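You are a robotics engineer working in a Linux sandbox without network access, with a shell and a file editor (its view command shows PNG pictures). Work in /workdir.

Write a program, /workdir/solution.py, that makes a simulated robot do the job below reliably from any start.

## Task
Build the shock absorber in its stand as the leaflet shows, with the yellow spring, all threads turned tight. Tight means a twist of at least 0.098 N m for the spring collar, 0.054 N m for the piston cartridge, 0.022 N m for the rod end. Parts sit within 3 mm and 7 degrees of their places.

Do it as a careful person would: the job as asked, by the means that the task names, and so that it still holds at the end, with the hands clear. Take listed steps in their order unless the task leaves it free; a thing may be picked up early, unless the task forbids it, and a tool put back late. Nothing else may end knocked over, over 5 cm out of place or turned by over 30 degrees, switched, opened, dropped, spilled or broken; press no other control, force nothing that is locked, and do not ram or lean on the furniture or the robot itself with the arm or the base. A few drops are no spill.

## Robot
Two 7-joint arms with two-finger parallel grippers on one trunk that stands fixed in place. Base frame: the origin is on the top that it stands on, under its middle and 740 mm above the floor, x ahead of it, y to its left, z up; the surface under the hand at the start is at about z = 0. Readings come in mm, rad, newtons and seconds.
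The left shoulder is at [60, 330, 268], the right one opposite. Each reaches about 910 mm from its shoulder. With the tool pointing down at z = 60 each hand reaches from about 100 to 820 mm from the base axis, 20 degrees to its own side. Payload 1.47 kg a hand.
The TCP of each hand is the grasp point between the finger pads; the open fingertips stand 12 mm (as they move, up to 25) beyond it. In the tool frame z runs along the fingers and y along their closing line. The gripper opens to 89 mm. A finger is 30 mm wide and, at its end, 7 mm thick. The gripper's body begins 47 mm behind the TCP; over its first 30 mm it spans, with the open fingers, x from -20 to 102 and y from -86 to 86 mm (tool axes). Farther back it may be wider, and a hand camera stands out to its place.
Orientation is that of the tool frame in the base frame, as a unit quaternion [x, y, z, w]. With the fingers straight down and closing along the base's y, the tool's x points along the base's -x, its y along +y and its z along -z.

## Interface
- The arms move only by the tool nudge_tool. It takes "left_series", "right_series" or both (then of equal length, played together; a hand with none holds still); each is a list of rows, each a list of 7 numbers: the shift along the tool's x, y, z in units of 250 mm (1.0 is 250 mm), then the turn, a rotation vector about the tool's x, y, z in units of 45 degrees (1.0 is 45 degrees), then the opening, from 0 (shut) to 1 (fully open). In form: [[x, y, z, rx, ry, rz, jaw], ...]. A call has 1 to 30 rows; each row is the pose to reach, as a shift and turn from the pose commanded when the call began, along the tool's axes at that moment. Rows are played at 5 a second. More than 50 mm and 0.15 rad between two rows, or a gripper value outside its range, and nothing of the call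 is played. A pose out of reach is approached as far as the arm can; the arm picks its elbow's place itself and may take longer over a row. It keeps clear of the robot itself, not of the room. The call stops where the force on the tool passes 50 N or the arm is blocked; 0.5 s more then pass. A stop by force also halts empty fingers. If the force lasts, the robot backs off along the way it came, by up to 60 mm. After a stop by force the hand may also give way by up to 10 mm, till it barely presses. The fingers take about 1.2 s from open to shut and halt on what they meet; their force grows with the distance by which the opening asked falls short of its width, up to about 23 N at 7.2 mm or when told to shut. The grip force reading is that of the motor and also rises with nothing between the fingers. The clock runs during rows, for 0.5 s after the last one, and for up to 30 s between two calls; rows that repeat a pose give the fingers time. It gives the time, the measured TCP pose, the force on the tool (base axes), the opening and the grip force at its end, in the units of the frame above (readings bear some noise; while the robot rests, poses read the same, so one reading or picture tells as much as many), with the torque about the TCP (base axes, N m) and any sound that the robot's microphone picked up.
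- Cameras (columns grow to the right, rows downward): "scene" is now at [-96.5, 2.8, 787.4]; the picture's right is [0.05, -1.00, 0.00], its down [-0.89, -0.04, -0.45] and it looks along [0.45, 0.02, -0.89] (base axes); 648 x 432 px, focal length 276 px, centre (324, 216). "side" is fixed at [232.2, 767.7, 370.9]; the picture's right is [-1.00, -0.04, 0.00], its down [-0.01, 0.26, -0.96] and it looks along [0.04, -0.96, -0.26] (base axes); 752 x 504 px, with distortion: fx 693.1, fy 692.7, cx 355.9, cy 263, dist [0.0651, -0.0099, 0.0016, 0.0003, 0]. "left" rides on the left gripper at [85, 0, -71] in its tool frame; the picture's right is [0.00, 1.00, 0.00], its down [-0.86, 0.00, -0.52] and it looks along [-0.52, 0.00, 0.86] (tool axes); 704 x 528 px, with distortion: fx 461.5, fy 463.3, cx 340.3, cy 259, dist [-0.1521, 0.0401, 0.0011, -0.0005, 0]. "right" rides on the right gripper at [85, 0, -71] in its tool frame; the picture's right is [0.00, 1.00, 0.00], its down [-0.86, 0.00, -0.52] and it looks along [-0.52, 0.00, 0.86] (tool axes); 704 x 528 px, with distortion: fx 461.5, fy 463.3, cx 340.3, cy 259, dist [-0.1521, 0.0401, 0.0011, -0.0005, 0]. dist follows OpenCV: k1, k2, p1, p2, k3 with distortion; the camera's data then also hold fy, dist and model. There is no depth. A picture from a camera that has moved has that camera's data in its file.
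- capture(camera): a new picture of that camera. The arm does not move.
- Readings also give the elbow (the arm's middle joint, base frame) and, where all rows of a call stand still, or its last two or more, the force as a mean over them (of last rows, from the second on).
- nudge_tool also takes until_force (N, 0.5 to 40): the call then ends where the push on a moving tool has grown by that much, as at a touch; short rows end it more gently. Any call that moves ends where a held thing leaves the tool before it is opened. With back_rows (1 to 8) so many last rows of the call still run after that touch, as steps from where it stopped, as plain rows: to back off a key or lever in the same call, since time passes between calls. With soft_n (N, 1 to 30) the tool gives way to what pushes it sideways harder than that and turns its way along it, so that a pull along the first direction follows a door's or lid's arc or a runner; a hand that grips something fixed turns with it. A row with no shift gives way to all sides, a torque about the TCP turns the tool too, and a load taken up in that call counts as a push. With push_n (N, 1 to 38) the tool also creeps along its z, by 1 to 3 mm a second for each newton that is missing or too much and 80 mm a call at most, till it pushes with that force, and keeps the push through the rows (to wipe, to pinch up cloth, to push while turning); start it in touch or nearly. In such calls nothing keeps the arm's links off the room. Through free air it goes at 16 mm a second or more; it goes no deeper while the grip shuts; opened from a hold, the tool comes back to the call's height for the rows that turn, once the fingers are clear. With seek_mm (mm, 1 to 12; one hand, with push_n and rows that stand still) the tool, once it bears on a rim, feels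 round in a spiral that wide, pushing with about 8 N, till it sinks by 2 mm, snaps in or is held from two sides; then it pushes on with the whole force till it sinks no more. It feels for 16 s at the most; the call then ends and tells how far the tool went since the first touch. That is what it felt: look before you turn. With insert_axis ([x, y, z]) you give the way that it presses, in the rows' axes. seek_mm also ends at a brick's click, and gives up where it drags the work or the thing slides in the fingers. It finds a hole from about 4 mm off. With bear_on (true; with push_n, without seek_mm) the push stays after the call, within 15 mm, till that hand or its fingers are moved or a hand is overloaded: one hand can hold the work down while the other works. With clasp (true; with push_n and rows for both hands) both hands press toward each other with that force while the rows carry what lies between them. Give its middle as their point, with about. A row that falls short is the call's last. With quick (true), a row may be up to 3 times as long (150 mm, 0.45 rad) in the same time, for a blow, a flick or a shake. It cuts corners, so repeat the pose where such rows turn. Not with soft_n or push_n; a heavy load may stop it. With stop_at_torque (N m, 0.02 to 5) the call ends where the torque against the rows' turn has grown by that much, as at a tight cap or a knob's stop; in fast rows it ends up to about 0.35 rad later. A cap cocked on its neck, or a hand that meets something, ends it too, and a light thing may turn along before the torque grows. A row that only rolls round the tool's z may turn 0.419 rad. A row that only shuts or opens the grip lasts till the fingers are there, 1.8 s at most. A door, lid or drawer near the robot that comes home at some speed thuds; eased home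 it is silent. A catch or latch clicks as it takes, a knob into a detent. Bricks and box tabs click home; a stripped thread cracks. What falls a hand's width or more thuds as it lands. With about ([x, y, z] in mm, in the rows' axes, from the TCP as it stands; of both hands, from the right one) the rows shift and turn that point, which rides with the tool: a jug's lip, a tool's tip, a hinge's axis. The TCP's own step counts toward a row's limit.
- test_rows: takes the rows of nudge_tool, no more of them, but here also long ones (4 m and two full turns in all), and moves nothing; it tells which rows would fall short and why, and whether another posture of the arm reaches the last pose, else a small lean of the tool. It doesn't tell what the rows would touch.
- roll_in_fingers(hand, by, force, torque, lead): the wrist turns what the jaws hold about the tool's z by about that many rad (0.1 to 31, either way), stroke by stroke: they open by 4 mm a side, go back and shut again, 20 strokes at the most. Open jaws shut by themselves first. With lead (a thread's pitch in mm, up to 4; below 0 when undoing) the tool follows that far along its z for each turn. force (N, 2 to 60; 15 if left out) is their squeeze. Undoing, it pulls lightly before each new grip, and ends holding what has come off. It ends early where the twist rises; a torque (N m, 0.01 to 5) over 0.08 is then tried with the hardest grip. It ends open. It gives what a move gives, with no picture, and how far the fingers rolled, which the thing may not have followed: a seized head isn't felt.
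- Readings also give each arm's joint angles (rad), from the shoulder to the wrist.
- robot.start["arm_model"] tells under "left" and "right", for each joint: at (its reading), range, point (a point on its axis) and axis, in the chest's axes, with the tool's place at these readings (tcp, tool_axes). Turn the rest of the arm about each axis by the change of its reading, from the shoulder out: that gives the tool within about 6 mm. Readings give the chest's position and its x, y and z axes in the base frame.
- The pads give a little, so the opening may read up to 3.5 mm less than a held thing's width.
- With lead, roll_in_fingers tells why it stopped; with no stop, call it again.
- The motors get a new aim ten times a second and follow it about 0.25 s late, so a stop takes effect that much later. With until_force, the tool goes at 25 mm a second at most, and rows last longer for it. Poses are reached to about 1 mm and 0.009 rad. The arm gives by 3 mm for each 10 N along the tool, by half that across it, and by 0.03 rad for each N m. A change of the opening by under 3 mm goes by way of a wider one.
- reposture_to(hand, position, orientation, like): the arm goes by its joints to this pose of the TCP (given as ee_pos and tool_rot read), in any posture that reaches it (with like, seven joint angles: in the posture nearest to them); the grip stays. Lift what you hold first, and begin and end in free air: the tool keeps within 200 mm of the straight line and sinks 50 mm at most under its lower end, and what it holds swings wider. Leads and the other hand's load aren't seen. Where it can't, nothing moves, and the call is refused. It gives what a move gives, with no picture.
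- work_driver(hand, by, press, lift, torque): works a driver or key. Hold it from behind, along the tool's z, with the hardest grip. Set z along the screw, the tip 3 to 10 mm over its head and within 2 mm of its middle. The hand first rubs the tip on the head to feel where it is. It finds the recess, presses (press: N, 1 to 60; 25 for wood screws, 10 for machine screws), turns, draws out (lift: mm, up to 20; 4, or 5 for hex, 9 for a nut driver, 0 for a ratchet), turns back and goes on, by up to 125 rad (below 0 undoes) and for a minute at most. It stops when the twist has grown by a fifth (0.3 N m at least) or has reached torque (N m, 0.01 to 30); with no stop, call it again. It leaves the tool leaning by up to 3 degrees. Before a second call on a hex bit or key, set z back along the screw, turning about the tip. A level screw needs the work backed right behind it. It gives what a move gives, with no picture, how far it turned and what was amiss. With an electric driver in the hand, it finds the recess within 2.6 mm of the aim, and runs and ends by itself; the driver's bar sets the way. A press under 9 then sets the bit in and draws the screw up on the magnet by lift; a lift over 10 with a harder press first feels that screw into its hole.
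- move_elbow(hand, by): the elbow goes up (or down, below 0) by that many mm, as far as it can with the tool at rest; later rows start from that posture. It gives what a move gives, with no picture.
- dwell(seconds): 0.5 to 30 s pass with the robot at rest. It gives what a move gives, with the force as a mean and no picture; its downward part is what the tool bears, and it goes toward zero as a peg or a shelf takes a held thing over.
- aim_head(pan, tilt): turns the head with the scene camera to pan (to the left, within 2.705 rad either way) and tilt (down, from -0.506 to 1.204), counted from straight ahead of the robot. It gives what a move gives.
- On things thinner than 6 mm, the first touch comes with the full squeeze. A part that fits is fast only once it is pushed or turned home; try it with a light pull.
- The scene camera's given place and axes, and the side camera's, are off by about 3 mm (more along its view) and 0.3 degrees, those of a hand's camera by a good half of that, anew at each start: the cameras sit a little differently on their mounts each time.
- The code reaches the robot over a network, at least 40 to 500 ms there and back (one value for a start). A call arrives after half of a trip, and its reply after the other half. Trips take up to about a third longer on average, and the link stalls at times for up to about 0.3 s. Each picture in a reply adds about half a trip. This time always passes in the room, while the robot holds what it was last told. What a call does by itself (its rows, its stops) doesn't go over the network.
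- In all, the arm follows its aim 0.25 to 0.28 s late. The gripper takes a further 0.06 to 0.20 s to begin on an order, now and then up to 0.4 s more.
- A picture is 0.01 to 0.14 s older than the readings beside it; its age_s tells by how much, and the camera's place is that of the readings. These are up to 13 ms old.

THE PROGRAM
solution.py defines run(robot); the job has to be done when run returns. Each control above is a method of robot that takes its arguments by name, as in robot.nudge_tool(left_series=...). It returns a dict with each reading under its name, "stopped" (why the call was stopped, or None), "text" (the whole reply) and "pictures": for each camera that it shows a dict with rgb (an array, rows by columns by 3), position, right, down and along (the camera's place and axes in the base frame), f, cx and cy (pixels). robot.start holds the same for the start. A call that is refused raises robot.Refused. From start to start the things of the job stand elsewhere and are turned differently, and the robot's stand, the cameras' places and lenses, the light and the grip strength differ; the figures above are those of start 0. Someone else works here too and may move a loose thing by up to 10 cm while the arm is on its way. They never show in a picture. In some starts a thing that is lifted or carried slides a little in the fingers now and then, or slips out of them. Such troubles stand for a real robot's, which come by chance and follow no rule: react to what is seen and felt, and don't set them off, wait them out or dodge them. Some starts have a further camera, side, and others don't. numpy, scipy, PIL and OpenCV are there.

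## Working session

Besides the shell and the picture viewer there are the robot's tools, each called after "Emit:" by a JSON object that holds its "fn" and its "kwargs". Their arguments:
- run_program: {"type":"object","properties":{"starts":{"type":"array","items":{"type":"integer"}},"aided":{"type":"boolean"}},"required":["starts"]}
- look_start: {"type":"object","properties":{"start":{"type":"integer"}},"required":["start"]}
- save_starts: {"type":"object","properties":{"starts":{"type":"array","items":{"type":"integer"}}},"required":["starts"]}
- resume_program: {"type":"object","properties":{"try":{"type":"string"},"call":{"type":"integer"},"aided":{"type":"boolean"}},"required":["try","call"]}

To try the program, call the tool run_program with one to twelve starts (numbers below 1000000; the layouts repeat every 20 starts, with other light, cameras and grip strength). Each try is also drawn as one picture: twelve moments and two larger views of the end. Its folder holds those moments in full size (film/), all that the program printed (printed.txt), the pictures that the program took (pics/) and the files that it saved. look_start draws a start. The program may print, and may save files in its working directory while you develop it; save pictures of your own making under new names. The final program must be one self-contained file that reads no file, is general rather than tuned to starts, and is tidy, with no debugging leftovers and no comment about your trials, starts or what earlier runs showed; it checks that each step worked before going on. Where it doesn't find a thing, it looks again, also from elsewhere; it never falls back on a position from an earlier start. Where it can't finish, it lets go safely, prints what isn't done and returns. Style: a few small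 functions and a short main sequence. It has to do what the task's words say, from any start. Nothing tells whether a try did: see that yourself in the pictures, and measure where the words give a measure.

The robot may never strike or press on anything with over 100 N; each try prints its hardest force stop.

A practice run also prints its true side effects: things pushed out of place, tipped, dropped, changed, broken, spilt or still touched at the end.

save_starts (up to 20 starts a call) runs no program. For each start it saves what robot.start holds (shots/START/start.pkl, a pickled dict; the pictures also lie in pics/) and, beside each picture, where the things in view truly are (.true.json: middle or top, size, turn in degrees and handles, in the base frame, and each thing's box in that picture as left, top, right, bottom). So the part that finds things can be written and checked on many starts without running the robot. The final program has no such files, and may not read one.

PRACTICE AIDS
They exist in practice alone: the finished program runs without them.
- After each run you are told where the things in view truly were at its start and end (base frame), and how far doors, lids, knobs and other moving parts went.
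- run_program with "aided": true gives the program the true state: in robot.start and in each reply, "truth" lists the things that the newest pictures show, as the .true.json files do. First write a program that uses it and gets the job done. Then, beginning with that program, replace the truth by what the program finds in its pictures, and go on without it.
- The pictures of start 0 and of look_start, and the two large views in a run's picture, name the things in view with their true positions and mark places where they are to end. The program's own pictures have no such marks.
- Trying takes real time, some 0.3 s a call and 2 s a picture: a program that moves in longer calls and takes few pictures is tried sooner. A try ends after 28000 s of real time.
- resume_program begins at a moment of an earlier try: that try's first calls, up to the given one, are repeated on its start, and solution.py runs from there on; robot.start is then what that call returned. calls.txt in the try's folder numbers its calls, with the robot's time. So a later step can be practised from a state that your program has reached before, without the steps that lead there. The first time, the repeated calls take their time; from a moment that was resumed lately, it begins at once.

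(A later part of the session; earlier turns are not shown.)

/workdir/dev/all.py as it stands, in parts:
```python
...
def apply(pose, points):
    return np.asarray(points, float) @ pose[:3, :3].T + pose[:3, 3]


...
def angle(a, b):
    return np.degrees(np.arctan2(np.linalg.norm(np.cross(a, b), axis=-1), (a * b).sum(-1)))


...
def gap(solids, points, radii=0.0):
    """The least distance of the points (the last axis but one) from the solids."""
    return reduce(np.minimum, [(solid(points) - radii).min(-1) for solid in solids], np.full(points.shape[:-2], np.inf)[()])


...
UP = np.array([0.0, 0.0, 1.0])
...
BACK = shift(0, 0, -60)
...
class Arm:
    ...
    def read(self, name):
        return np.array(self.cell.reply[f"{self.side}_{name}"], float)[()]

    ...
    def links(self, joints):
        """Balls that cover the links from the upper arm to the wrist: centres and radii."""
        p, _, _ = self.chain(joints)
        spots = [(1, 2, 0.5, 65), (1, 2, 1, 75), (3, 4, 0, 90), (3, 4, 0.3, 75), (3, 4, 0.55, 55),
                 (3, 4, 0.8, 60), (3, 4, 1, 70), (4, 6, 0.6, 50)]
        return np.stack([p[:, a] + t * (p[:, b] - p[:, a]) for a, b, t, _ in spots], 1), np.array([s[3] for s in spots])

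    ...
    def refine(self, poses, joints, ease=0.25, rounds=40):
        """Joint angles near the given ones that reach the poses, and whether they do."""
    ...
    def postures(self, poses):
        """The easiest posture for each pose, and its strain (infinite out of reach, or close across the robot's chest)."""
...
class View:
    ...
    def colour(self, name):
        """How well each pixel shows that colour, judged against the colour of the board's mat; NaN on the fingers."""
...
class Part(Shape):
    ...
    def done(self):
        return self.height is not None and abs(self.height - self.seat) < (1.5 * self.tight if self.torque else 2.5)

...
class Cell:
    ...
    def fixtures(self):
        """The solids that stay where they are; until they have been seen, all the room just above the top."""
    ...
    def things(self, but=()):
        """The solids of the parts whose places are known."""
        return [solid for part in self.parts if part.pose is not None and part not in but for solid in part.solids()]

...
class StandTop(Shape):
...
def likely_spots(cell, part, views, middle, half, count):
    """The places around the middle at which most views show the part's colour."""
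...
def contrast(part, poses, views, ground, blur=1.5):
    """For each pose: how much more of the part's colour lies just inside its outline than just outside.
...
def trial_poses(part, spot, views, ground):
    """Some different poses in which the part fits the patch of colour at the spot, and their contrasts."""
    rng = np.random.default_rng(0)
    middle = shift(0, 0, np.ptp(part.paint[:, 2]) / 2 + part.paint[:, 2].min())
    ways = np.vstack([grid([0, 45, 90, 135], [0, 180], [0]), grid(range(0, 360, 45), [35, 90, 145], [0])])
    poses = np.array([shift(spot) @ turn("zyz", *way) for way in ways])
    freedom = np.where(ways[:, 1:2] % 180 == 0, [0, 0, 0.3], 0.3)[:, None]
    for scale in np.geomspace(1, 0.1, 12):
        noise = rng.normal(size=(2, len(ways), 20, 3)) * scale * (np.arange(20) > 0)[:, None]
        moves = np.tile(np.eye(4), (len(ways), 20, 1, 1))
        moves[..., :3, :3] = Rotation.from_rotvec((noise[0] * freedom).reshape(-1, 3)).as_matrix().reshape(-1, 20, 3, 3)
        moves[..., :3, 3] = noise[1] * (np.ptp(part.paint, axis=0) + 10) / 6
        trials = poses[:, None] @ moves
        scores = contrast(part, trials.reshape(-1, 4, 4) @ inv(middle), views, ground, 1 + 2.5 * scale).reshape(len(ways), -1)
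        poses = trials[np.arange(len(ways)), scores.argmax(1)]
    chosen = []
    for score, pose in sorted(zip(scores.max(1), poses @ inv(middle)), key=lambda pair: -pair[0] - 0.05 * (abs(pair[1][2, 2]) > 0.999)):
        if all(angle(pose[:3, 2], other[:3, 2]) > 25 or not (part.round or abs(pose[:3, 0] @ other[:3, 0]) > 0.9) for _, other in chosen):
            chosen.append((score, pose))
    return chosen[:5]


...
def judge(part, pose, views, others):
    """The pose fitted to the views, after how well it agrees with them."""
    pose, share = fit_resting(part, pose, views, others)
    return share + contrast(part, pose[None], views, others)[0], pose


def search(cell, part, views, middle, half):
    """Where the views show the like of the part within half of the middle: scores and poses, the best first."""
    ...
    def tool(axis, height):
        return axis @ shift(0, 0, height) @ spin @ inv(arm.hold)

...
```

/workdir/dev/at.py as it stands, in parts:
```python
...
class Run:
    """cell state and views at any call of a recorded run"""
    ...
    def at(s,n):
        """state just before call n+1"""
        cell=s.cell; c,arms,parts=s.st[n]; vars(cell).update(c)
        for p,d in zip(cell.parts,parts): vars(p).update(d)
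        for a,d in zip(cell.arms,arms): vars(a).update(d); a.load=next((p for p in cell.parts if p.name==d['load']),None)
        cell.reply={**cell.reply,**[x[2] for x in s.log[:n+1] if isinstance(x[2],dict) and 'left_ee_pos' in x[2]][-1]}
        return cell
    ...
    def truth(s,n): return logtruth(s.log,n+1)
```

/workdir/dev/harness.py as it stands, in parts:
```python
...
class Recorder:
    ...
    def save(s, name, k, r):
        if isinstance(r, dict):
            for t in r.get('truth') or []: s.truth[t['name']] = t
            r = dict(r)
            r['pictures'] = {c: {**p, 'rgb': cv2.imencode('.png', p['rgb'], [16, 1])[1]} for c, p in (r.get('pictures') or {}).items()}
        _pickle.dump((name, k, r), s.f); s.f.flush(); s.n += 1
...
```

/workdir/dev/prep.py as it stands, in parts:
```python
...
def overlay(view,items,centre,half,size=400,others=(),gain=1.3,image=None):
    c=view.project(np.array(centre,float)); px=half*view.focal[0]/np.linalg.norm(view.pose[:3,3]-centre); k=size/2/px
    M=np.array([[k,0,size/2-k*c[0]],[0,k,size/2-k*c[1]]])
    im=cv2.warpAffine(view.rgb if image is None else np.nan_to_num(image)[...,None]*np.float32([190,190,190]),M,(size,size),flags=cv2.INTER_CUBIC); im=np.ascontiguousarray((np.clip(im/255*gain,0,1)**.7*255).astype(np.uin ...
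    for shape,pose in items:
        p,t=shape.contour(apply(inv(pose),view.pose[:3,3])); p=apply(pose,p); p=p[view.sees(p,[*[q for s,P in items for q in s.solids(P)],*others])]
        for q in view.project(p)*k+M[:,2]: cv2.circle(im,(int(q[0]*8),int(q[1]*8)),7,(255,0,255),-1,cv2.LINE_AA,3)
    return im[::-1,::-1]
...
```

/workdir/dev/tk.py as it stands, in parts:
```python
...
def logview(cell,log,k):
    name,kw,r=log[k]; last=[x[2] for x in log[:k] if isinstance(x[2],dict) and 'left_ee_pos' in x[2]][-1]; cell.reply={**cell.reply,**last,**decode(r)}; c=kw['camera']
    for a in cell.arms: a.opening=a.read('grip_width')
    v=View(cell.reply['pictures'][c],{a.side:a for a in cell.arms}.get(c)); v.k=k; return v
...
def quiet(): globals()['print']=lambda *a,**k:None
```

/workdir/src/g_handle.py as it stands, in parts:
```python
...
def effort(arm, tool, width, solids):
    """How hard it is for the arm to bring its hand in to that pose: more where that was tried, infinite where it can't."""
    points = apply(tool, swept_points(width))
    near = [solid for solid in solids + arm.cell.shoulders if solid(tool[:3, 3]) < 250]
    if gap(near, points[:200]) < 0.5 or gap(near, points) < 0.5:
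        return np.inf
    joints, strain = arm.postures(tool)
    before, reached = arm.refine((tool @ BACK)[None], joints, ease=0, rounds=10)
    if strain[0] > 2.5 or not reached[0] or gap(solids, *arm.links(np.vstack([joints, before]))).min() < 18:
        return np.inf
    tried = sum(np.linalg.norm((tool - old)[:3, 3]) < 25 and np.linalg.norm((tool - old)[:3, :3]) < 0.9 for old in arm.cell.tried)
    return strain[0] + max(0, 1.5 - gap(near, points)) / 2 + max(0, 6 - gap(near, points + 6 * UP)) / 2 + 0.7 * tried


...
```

```bash
cd /workdir && python - <<'E'
p='src/g_handle.py'; s=open(p).read()
old=s[s.index("    joints, strain = arm.postures(tool)\n"):s.index("    tried = sum(")]
new='''    before, strain = arm.postures(tool @ BACK)
    joints, reached = arm.refine(tool[None], before, ease=0, rounds=10)
    strain = max(strain[0], arm.strain(joints)[0][0])
    if strain > 2.5 or not reached[0] or gap(solids, *arm.links(np.vstack([joints, before]))).min() < 18:
        return np.inf
'''
s=s.replace(old,new).replace("    return strain[0] + max(0, 1.5","    return strain + max(0, 1.5")
open(p,'w').write(s)
E
cd dev; cat > t_close.py <<'E'
from at import *
import builtins
P=builtins.print
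R=Run(sys.argv[1]); lo=int(sys.argv[2]); name=sys.argv[3]
ks=[k for k in R.caps if k>lo][:3]; cell=R.at(ks[-1]); vs=[logview(cell,R.log,k) for k in ks]; cell=R.at(ks[-1]); part=next(p for p in cell.parts if p.name.startswith(name))
t=R.truth(ks[-1])[part.name]; P(t, part.pose)
o=cell.fixtures()+cell.things([part])
fs=search(cell,part,vs,apply(part.pose,part.paint).mean(0)[:2],(25,25)); P([(round(s,2),p[:3,3],round(angle(p[:3,2],UP))) for s,p in fs])
s,g=judge(part,part.pose,vs,o); P('guess',s,contrast(part,g[None],vs,o),g[:3,3],angle(g[:3,2],UP))
c=np.array(t['centre'],float)
save('m.png',[overlay(v,[(part,fs[0][1])],c,24,330,o) for v in vs]+[overlay(v,[(part,g)],c,24,330,o) for v in vs]+[overlay(v,[],c,24,330,o,image=v.colour(part.colour)) for v in vs],3)
E
OMP_NUM_THREADS=1 python t_close.py 023_start3 295 bump
```

```text
{'name': 'bump stop', 'centre': [332.0, -49.0, 7.0], 'size': [14.0, 14.0, 10.0], 'yaw': 93.0, 'tilt': 90, 'foot_top_z': [-2.0, 15.0]} NoneTraceback (most recent call last):
  File "/workdir/dev/t_close.py", line 8, in <module>
    fs=search(cell,part,vs,apply(part.pose,part.paint).mean(0)[:2],(25,25)); P([(round(s,2),p[:3,3],round(angle(p[:3,2],UP))) for s,p in fs])
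                           ~~~~~^^^^^^^^^^^^^^^^^^^^^^
  File "/workdir/dev/all.py", line 55, in apply
    return np.asarray(points, float) @ pose[:3, :3].T + pose[:3, 3]
                                       ~~~~^^^^^^^^
TypeError: 'NoneType' object is not subscriptable
```

View /workdir/dev/m.png

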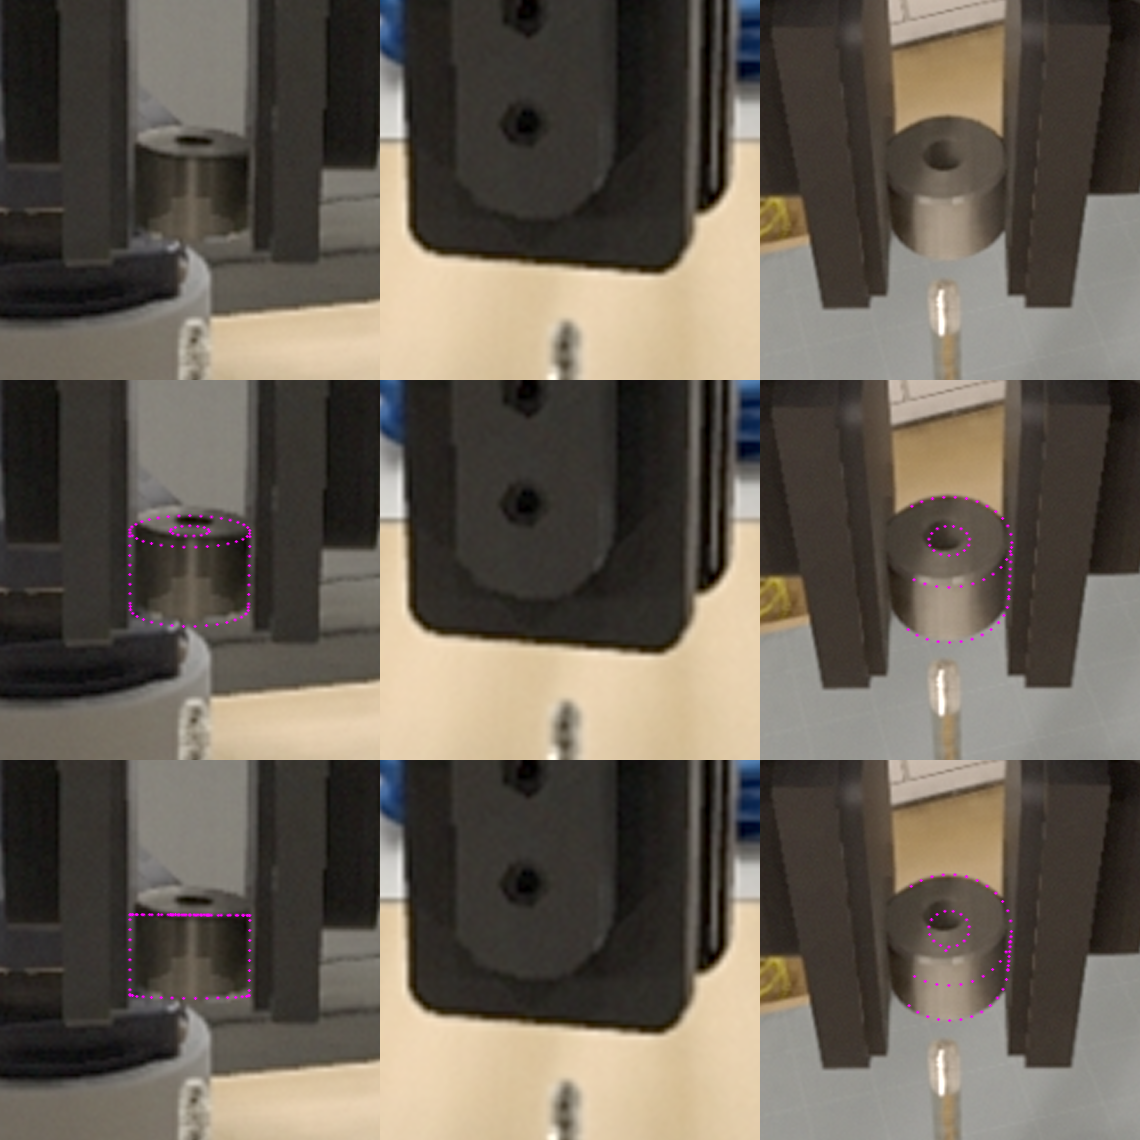

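```bash
cd /workdir/dev; sed -i 's/cell=R.at(ks\[-1\]); part=/cell=R.at(ks[-1]-1); part=/' t_close.py; OMP_NUM_THREADS=1 python t_close.py 023_start3 295 bump
```

```text
{'name': 'bump stop', 'centre': [332.0, -49.0, 7.0], 'size': [14.0, 14.0, 10.0], 'yaw': 93.0, 'tilt': 90, 'foot_top_z': [-2.0, 15.0]} [[ -0.03   0.12  -0.99 336.64]
 [  0.49  -0.86  -0.12 -47.87]
 [ -0.87  -0.49  -0.03   7.41]
 [  0.     0.     0.     1.  ]]
[(0.88, array([333.59, -47.37,   1.96]), 25), (0.6, array([324.31, -48.41,  12.57]), 130), (0.45, array([327.07, -76.89,  11.43]), 61), (0.16, array([322.5 , -89.42,  18.33]), 134)]
guess 0.9737818423346449 [0.55] [336.32 -47.96   7.23] 92.68794007083008
```

View /workdir/dev/m.png

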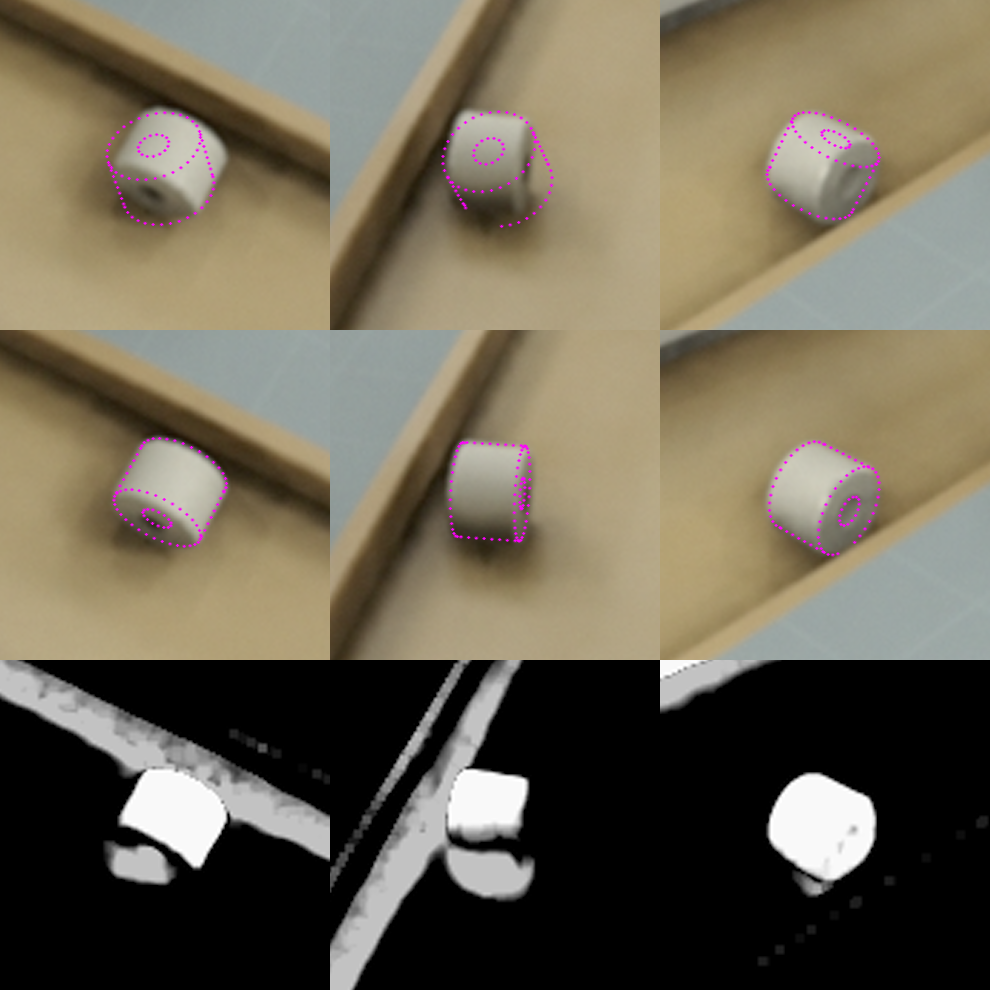

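```bash
cd /workdir/dev; cat > t_closeall.py <<'E'
# every close look of the recorded runs, searched again; compared with the truth
from at import *
import builtins
P=builtins.print; quiet()
def looks(R):
    """(part name, capture numbers) of close looks: three captures by an empty hand, with the part loose"""
    out=[]
    for name,(j,k0) in [(n,(j,k)) for j,(n,k) in enumerate(R.steps)]:
        ks=[k for k in R.caps if k>k0][:3]
        if len(ks)==3 and ks[2]-ks[0]<22: out.append((name,ks))
    return out
if __name__=='__main__':
  names=sys.argv[1].split(',')
  for run in sys.argv[2:]:
    R=Run(run); done=set()
    for name,ks in looks(R):
        if not any(name.startswith(n) for n in names): continue
        cell=R.at(ks[-1]); vs=[logview(cell,R.log,k) for k in ks]; cell=R.at(ks[-1]-1); part=next(p for p in cell.parts if p.name==name)
        t=R.truth(ks[-1])[name]; key=(name,tuple(t['centre']))
        if part.pose is None or part.height is not None or sum(k==key for k in done)>0 or np.linalg.norm(apply(part.pose,[0,0,part.length/2])-t['centre'])>20: continue
        done.add(key); t0=time.time()
        fs=search(cell,part,vs,apply(part.pose,part.paint).mean(0)[:2],(25,25),True) if 'thorough' in search.__code__.co_varnames else search(cell,part,vs,apply(part.pose,part.paint).mean(0)[:2],(25,25))
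        s,p=fs[0]; tilt=angle(p[:3,2],UP); e=np.linalg.norm(apply(p,[0,0,part.length/2+.2])-t['centre']); dt=abs(tilt-t['tilt']); dt=min(dt,abs(180-tilt-t['tilt'])) if len(part.pieces)==1 else dt
        P(run[:3],run[9:],name,f'{s:.2f} err {e:.1f} tilt {tilt:.0f}/{t["tilt"]} {time.time()-t0:.1f}s','BAD' if e>1.6 or dt>7 else '',flush=True)
E
python - <<'E'
from at import *
import builtins
P=builtins.print
R=Run('023_start3'); ks=[k for k in R.caps if k>295][:3]; cell=R.at(ks[-1]); vs=[logview(cell,R.log,k) for k in ks]; cell=R.at(ks[-1]-1); part=cell.parts[3]
o=cell.fixtures()+cell.things([part])
import tk,inspect as I
src=I.getsource(trial_poses).replace('chosen[:5]','chosen'); exec(src)
for spot in likely_spots(cell,part,vs,apply(part.pose,part.paint).mean(0)[:2],(25,25),2):
    P(spot)
    for s,p in trial_poses(part,spot,vs,[x for x in o if x(spot)<40]):
        t=time.time(); s2,p2=judge(part,p,vs,o); P(round(s,2),apply(p,[0,0,5]),p[:3,2],'->',round(s2,2),apply(p2,[0,0,5]),p2[:3,2],round(time.time()-t,2))
E
```

```text
[329.86 -46.42   9.79]
0.69 [332.81 -48.98   6.47] [-0.22 -0.37  0.9 ] -> 0.88 [332.58 -49.26   6.48] [-0.2  -0.38  0.9 ] 0.14
0.6 [331.31 -48.51   5.68] [ 0.  0. -1.] -> 0.84 [331.85 -48.11   5.88] [-0.  0. -1.] 0.05
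0.6 [331.18 -48.32   5.82] [0. 0. 1.] -> 0.79 [330.41 -48.1    5.97] [ 0. -0.  1.] 0.05
0.62 [329.3  -45.89   9.8 ] [ 0.12 -0.8   0.59] -> 0.77 [328.58 -45.45  10.43] [ 0.14 -0.8   0.58] 0.05
0.62 [332.79 -49.34   6.32] [-0.83 -0.56 -0.05] -> 0.75 [331.99 -49.64   6.55] [-0.83 -0.55 -0.06] 0.05
0.61 [331.07 -48.1    7.14] [-0.42  0.58  0.7 ] -> 0.83 [331.26 -48.19   7.29] [-0.38  0.6   0.7 ] 0.07
0.61 [331.97 -48.58   6.19] [ 0.61 -0.79  0.07] -> 0.77 [332.63 -48.12   5.9 ] [ 0.6  -0.8   0.07] 0.05
0.61 [332.08 -48.98   6.23] [0.78 0.52 0.35] -> 0.79 [332.22 -49.34   6.06] [0.78 0.52 0.35] 0.06
0.6 [328.23 -45.14  10.76] [-0.4  -0.66 -0.64] -> 0.83 [328.32 -45.11  10.27] [-0.39 -0.67 -0.63] 0.06
0.6 [329.18 -45.88  10.06] [-0.11  0.85 -0.51] -> 0.77 [328.54 -45.41  10.01] [-0.12  0.86 -0.5 ] 0.05
0.59 [328.96 -45.44  10.18] [0.2  0.77 0.61] -> 0.82 [328.56 -45.51   9.64] [0.25 0.76 0.61] 0.05
0.57 [328.7  -47.25   8.43] [ 0.53 -0.51 -0.68] -> 0.77 [329.29 -47.07   8.04] [ 0.52 -0.53 -0.67] 0.05
0.57 [327.87 -44.48  10.59] [0.5  0.44 0.75] -> 0.7 [327.63 -44.72  11.41] [0.46 0.46 0.76] 0.06
0.55 [328.77 -45.29   9.29] [-0.92  0.1  -0.37] -> 0.68 [328.2  -45.45   9.65] [-0.92  0.1  -0.37] 0.05
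0.54 [327.83 -44.72  10.26] [ 0.26  0.49 -0.83] -> 0.69 [328.14 -45.13  10.32] [ 0.25  0.49 -0.83] 0.05
0.53 [329.04 -46.98   8.25] [ 0.94 -0.32 -0.12] -> 0.86 [329.95 -47.27   8.35] [ 0.94 -0.29 -0.18] 0.05
[341.45 -42.56  38.77]
-0.1 [340.18 -41.86  39.25] [ 0.82  0.08 -0.56] -> 0.19 [339.29 -42.16  40.11] [ 0.89  0.01 -0.46] 0.05
-0.1 [340.6  -40.96  38.74] [-0.03 -1.   -0.04] -> 0.07 [341.35 -41.02  39.24] [-0.03 -1.   -0.02] 0.05
-0.1 [339.91 -41.88  39.08] [-0.78 -0.05  0.62] -> 0.04 [340.38 -42.04  39.72] [-0.79 -0.04  0.61] 0.05
-0.16 [339.72 -40.3   40.45] [-0.  0. -1.] -> -0.09 [339.25 -40.05  41.36] [-0.  0. -1.] 0.05
-0.17 [339.66 -41.16  41.71] [0. 0. 1.] -> -0.08 [339.33 -41.27  41.66] [-0.  0.  1.] 0.05
-0.12 [342.09 -42.03  36.97] [0.44 0.18 0.88] -> 0.01 [342.32 -42.38  36.42] [0.46 0.18 0.87] 0.05
-0.12 [338.84 -39.83  39.88] [ 0.82 -0.03  0.58] -> -0.04 [338.5  -39.64  40.13] [ 0.8  -0.03  0.61] 0.05
-0.13 [340.54 -40.22  38.76] [-0.    1.   -0.06] -> 0.02 [341.14 -40.18  38.88] [-0.01  1.   -0.09] 0.05
-0.13 [341.72 -40.61  38.21] [-0.39 -0.23 -0.89] -> -0.05 [341.18 -40.38  38.55] [-0.39 -0.23 -0.89] 0.05
-0.14 [343.79 -41.11  36.68] [ 0.41 -0.84 -0.35] -> -0.03 [343.89 -40.93  37.45] [ 0.41 -0.85 -0.34] 0.05
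-0.15 [340.09 -41.92  41.33] [-0.4   0.87 -0.3 ] -> -0.06 [340.45 -41.8   41.22] [-0.42  0.86 -0.29] 0.05
-0.16 [339.53 -42.01  39.18] [-0.16  0.89  0.42] -> -0.01 [339.79 -42.62  40.1 ] [-0.15  0.9   0.42] 0.05
-0.18 [340.96 -41.38  39.46] [-0.45  0.33 -0.83] -> -0.03 [341.29 -41.95  39.47] [-0.42  0.36 -0.84] 0.05
-0.18 [343.39 -40.99  39.54] [ 0.35  0.75 -0.57] -> -0.11 [343.15 -40.94  39.4 ] [ 0.35  0.75 -0.57] 0.05
-0.19 [340.75 -42.52  38.48] [ 0.52 -0.06 -0.85] -> -0.07 [340.91 -42.51  38.41] [ 0.54 -0.07 -0.84] 0.05
```

```bash
cd /workdir && f(){ sed 's/stopped in row.*/STOP/; s/ T \[[^]]*\]//' | cut -c1-190; }; awk '/===== spring collar/{p=1} /===== piston/{p=0} p' runs/023_start9/out.txt | f;  awk '/===== yellow/{p=1} /===== spring cup/{p=0} p' runs/023_start9/out.txt | f; echo; echo S10;  grep -B6 -E "did not close|met something" runs/023_start10/out.txt | grep -v REFUSED | f
```

```text
===== spring collar 147 261.8
close spring collar [(1.5, [355.6, 111.0, 6.7], 28)] [1.45] TRUE [356, 113, 10] tilt 27 yaw -38
approach spring collar left pitch 0 lean 28 in tool [ 0.   0.  26.4] 28.2 1.14
last look 0.58 0.81 [-0.    0.28 -0.  ]
[165] closed left t 289.6 [355.3, 123.8, 30.3] F [0.2, 0.4, -1.3] w 27.7 27.9 
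hold spring collar 3 [0.46, 0.46, 0.46, 0.45] [-0.37 -0.01  0.5 ] [-0.    1.11  0.  ]
axis [0.54, 0.55, 0.56] [-0.15 -0.   19.77] [-0.35 -2.94 88.71]
[181] above left t 318.5 [287.9, -138.1, 117.9] F [-0.8, 0.2, -0.1] w 27.7 27.5 
[ 0.03 -0.3  91.04]
[182] entered left t 321.2 [287.3, -137.9, 109.6] F [-1.2, -0.8, -1.3] w 27.7 28.0 
[-0.6  -0.45 82.74]
[183] upright left t 322.5 [288.1, -133.3, 109.8] F [-0.1, -0.1, 0.5] w 27.7 28.0 
[184] low left t 326.6 [288.3, -134.6, 72.6] F [-0.5, 1.1, -0.9] w 27.7 27.6 
[-0.12 -0.95 45.41] 42.0
[185] low left t 329.2 [289.1, -133.7, 69.0] F [-1.4, -0.3, 0.8] w 27.7 28.4 STOP
[ 0.68 -0.05 41.81] 42.0
[186] rolled left t 390.6 [288.3, -134.1, 69.1] F [0.1, 0.0, 0.5] w 42.8 0.0 
['fingers rolled: 16.755', 'strokes: 6']
[188] rolled left t 425.7 [288.1, -132.8, 72.6] F [-0.5, -1.1, 0.0] w 18.6 28.0 the grip shut on nothing
['fingers rolled: 1.92', 'strokes: 2', 'stopped: the grip shut on nothing']
Trying again: turning the spring collar ended: the grip shut on nothing.
axis [0.42, 0.43, 0.44] [ 0.16  1.09 19.7 ] [ 0.15  2.86 88.67]
inspect spring collar 3 [(0.5, 39.1), (0.49, 39.3), (0.17, 80.8), (0.17, 81.0)] [ 0.09 -0.14 39.07] TRUE [289, -133, 43] tilt 2 yaw 32
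===== spring collar 203 446.0
approach spring collar right pitch 0 lean 1 in tool [ 0.  -0.  24.7] 28.2 0.6
[220] upright right t 473.4 [289.5, -133.9, 64.0] F [-1.9, 3.4, -0.6] w 28.0 28.2 
[220] low right t 473.4 [289.5, -133.9, 64.0] F [-1.9, 3.4, -0.6] w 28.0 28.2 
[ 0.3   0.19 38.96] 42
[221] low right t 474.5 [289.5, -133.9, 64.1] F [-1.4, 1.8, 0.5] w 28.0 28.0 
[ 0.3   0.19 39.06] 42
[222] rolled right t 486.7 [288.8, -133.6, 63.8] F [0.8, 0.0, 0.3] w 43.1 0.0 the twist at the wrist rose to the torque asked for
['fingers rolled: 0.192', 'strokes: 2', 'stopped: the twist at the wrist rose to the torque asked for']
[223] rolled right t 499.9 [288.4, -133.4, 63.9] F [-0.3, 0.7, -0.1] w 43.4 0.2 the twist at the wrist rose to the torque asked for
['fingers rolled: 0.14', 'strokes: 2', 'stopped: the twist at the wrist rose to the torque asked for']
axis [0.37, 0.38, 0.36] [ 0.27  0.37 19.6 ] [ 0.07  3.77 88.51]
inspect spring collar 3 [(0.56, 39.0), (0.18, 47.2), (0.18, 47.4), (0.12, 82.7)] [-0.25 -0.03 39.04] TRUE [289, -133, 43] tilt 3 yaw 26
===== yellow spring 356 816.2
close yellow spring [(1.63, [277.8, 67.2, 86.8], 180)] [] TRUE [278, 67, 48] tilt 0 yaw -87
approach yellow spring left pitch 0 lean 0 in tool [ 0. -0. 79.] 26 0.0
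last look 0.73 0.89 [ 0.63 -0.09  0.  ]
[382] closed left t 857.9 [278.2, 66.0, 88.5] F [-0.6, -0.3, 0.6] w 25.7 27.8 
hold yellow spring 3 [0.39, 0.39, 0.38, 0.39] [-1.16  0.04  0.01] [0.41 1.52 0.  ]
axis [0.35, 0.56, 0.57] [ 0.01  0.   19.8 ] [ -0.49  -7.19 139.18]
[407] above left t 901.2 [286.8, -143.3, 182.1] F [0.0, -0.1, 0.4] w 25.7 28.1 
[ -0.21  -0.23 102.84]
[408] entered left t 903.9 [286.5, -142.3, 173.2] F [0.9, 1.1, 0.2] w 25.7 27.8 
[-0.54  0.24 93.9 ]
[409] upright left t 905.8 [287.1, -133.3, 172.8] F [0.7, 0.2, -0.2] w 25.7 28.1 
[410] low left t 910.3 [286.5, -133.4, 130.2] F [-0.4, 0.0, -0.2] w 25.7 27.5 
[-0.61  0.16 50.46] 47.0
[411] low left t 912.7 [286.6, -134.0, 126.9] F [-0.3, 0.9, 0.5] w 25.7 27.8 STOP
[-0.52 -0.44 47.16] 47.0
===== yellow spring 422 928.5
close yellow spring [] [] TRUE [290, -133, 86] tilt 1 yaw 91
survey yellow spring [(0.16, [346.0, -298.0, 113.0])]
survey yellow spring []
Trying again: the yellow spring is not to be seen.
axis [0.37, 0.37, 0.36] [-0.    0.09 20.03] [  0.04   2.27 139.61]
inspect yellow spring 3 [(0.5, 46.4), (0.48, 46.6), (0.31, 58.6), (0.28, 65.2)] [ 0.09  0.06 46.36] TRUE [290, -133, 86] tilt 1 yaw 91

S10
close spring collar [(1.58, [182.4, 142.0, 8.1], 180)] [1.58] TRUE [183, 142, 4] tilt 0 yaw 2
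approach spring collar right pitch 0 lean 0 in tool [ 0.  -0.  26.4] 28.2 1.14
last look 0.7 0.85 [ 0.23  0.06 -0.  ]
Trying again: the fingers did not close on the spring collar.
--
axis [0.46, 0.52, 0.54] [-0.05  0.12 19.89] [ 0.02 -5.17 88.69]
inspect piston cartridge 3 [(0.48, 73.2), (0.47, 73.3), (0.14, 84.3), (0.11, 87.6)] [-0.16  0.08 73.22] TRUE [289, -40, 106] tilt 4 yaw -40
===== bump stop 333 712.4
close bump stop [(1.45, [404.1, -159.8, 9.2], 0)] [0.31] TRUE [404, -160, 14] tilt 0 yaw -126
approach bump stop right pitch 0 lean 0 in tool [ 0.  -0.  25.7] 13.8 0.27
last look 0.67 0.76 [ 0.05 -0.6   0.  ]
Trying again: the hand met something on its way to the bump stop.
```

```bash
cd /workdir && wc -l src/*.py && cat build.sh && ls dev
```

```text
  109 src/a_geometry.py
  210 src/b_arm.py
  191 src/c_view.py
  103 src/d_fit.py
   89 src/d_parts.py
  245 src/e_cell.py
  151 src/f_find.py
  220 src/g_handle.py
  185 src/h_build.py
   17 src/i_main.py
 1520 total
#!/bin/bash
# build.sh [experiment.py]: without argument the final program
cd /workdir
if [ -z "$1" ]; then cat src/*.py | grep -v '# DEV$' > solution.py; else cat src/*.py dev/state.py dev/harness.py "$1" > solution.py; fi
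python -m py_compile solution.py && wc -l solution.py
all.py
at.py
base.py
dims.py
fake.py
groups.py
harness.py
layouts.py
m.png
m2.png
mkstate.py
mont.py
prep.py
replay.py
show.py
state.py
t1.py
t10.py
t11.py
t2.py
t3.py
t4.py
t5.py
t6.py
t7.py
t8.py
t9.py
t_close.py
t_closeall.py
t_find.py
t_hold.py
t_hold2.py
t_moves.py
t_plan.py
t_plan2.py
t_prof.py
t_ref.py
t_ref2.py
t_rod.py
t_route.py
t_route2.py
tk.py
vis.py
x_desc.py
x_dims.py
x_full.py
x_gather.py
x_m1.py
x_m2.py
x_m3.py
x_m4.py
x_m5.py
x_m6.py
```

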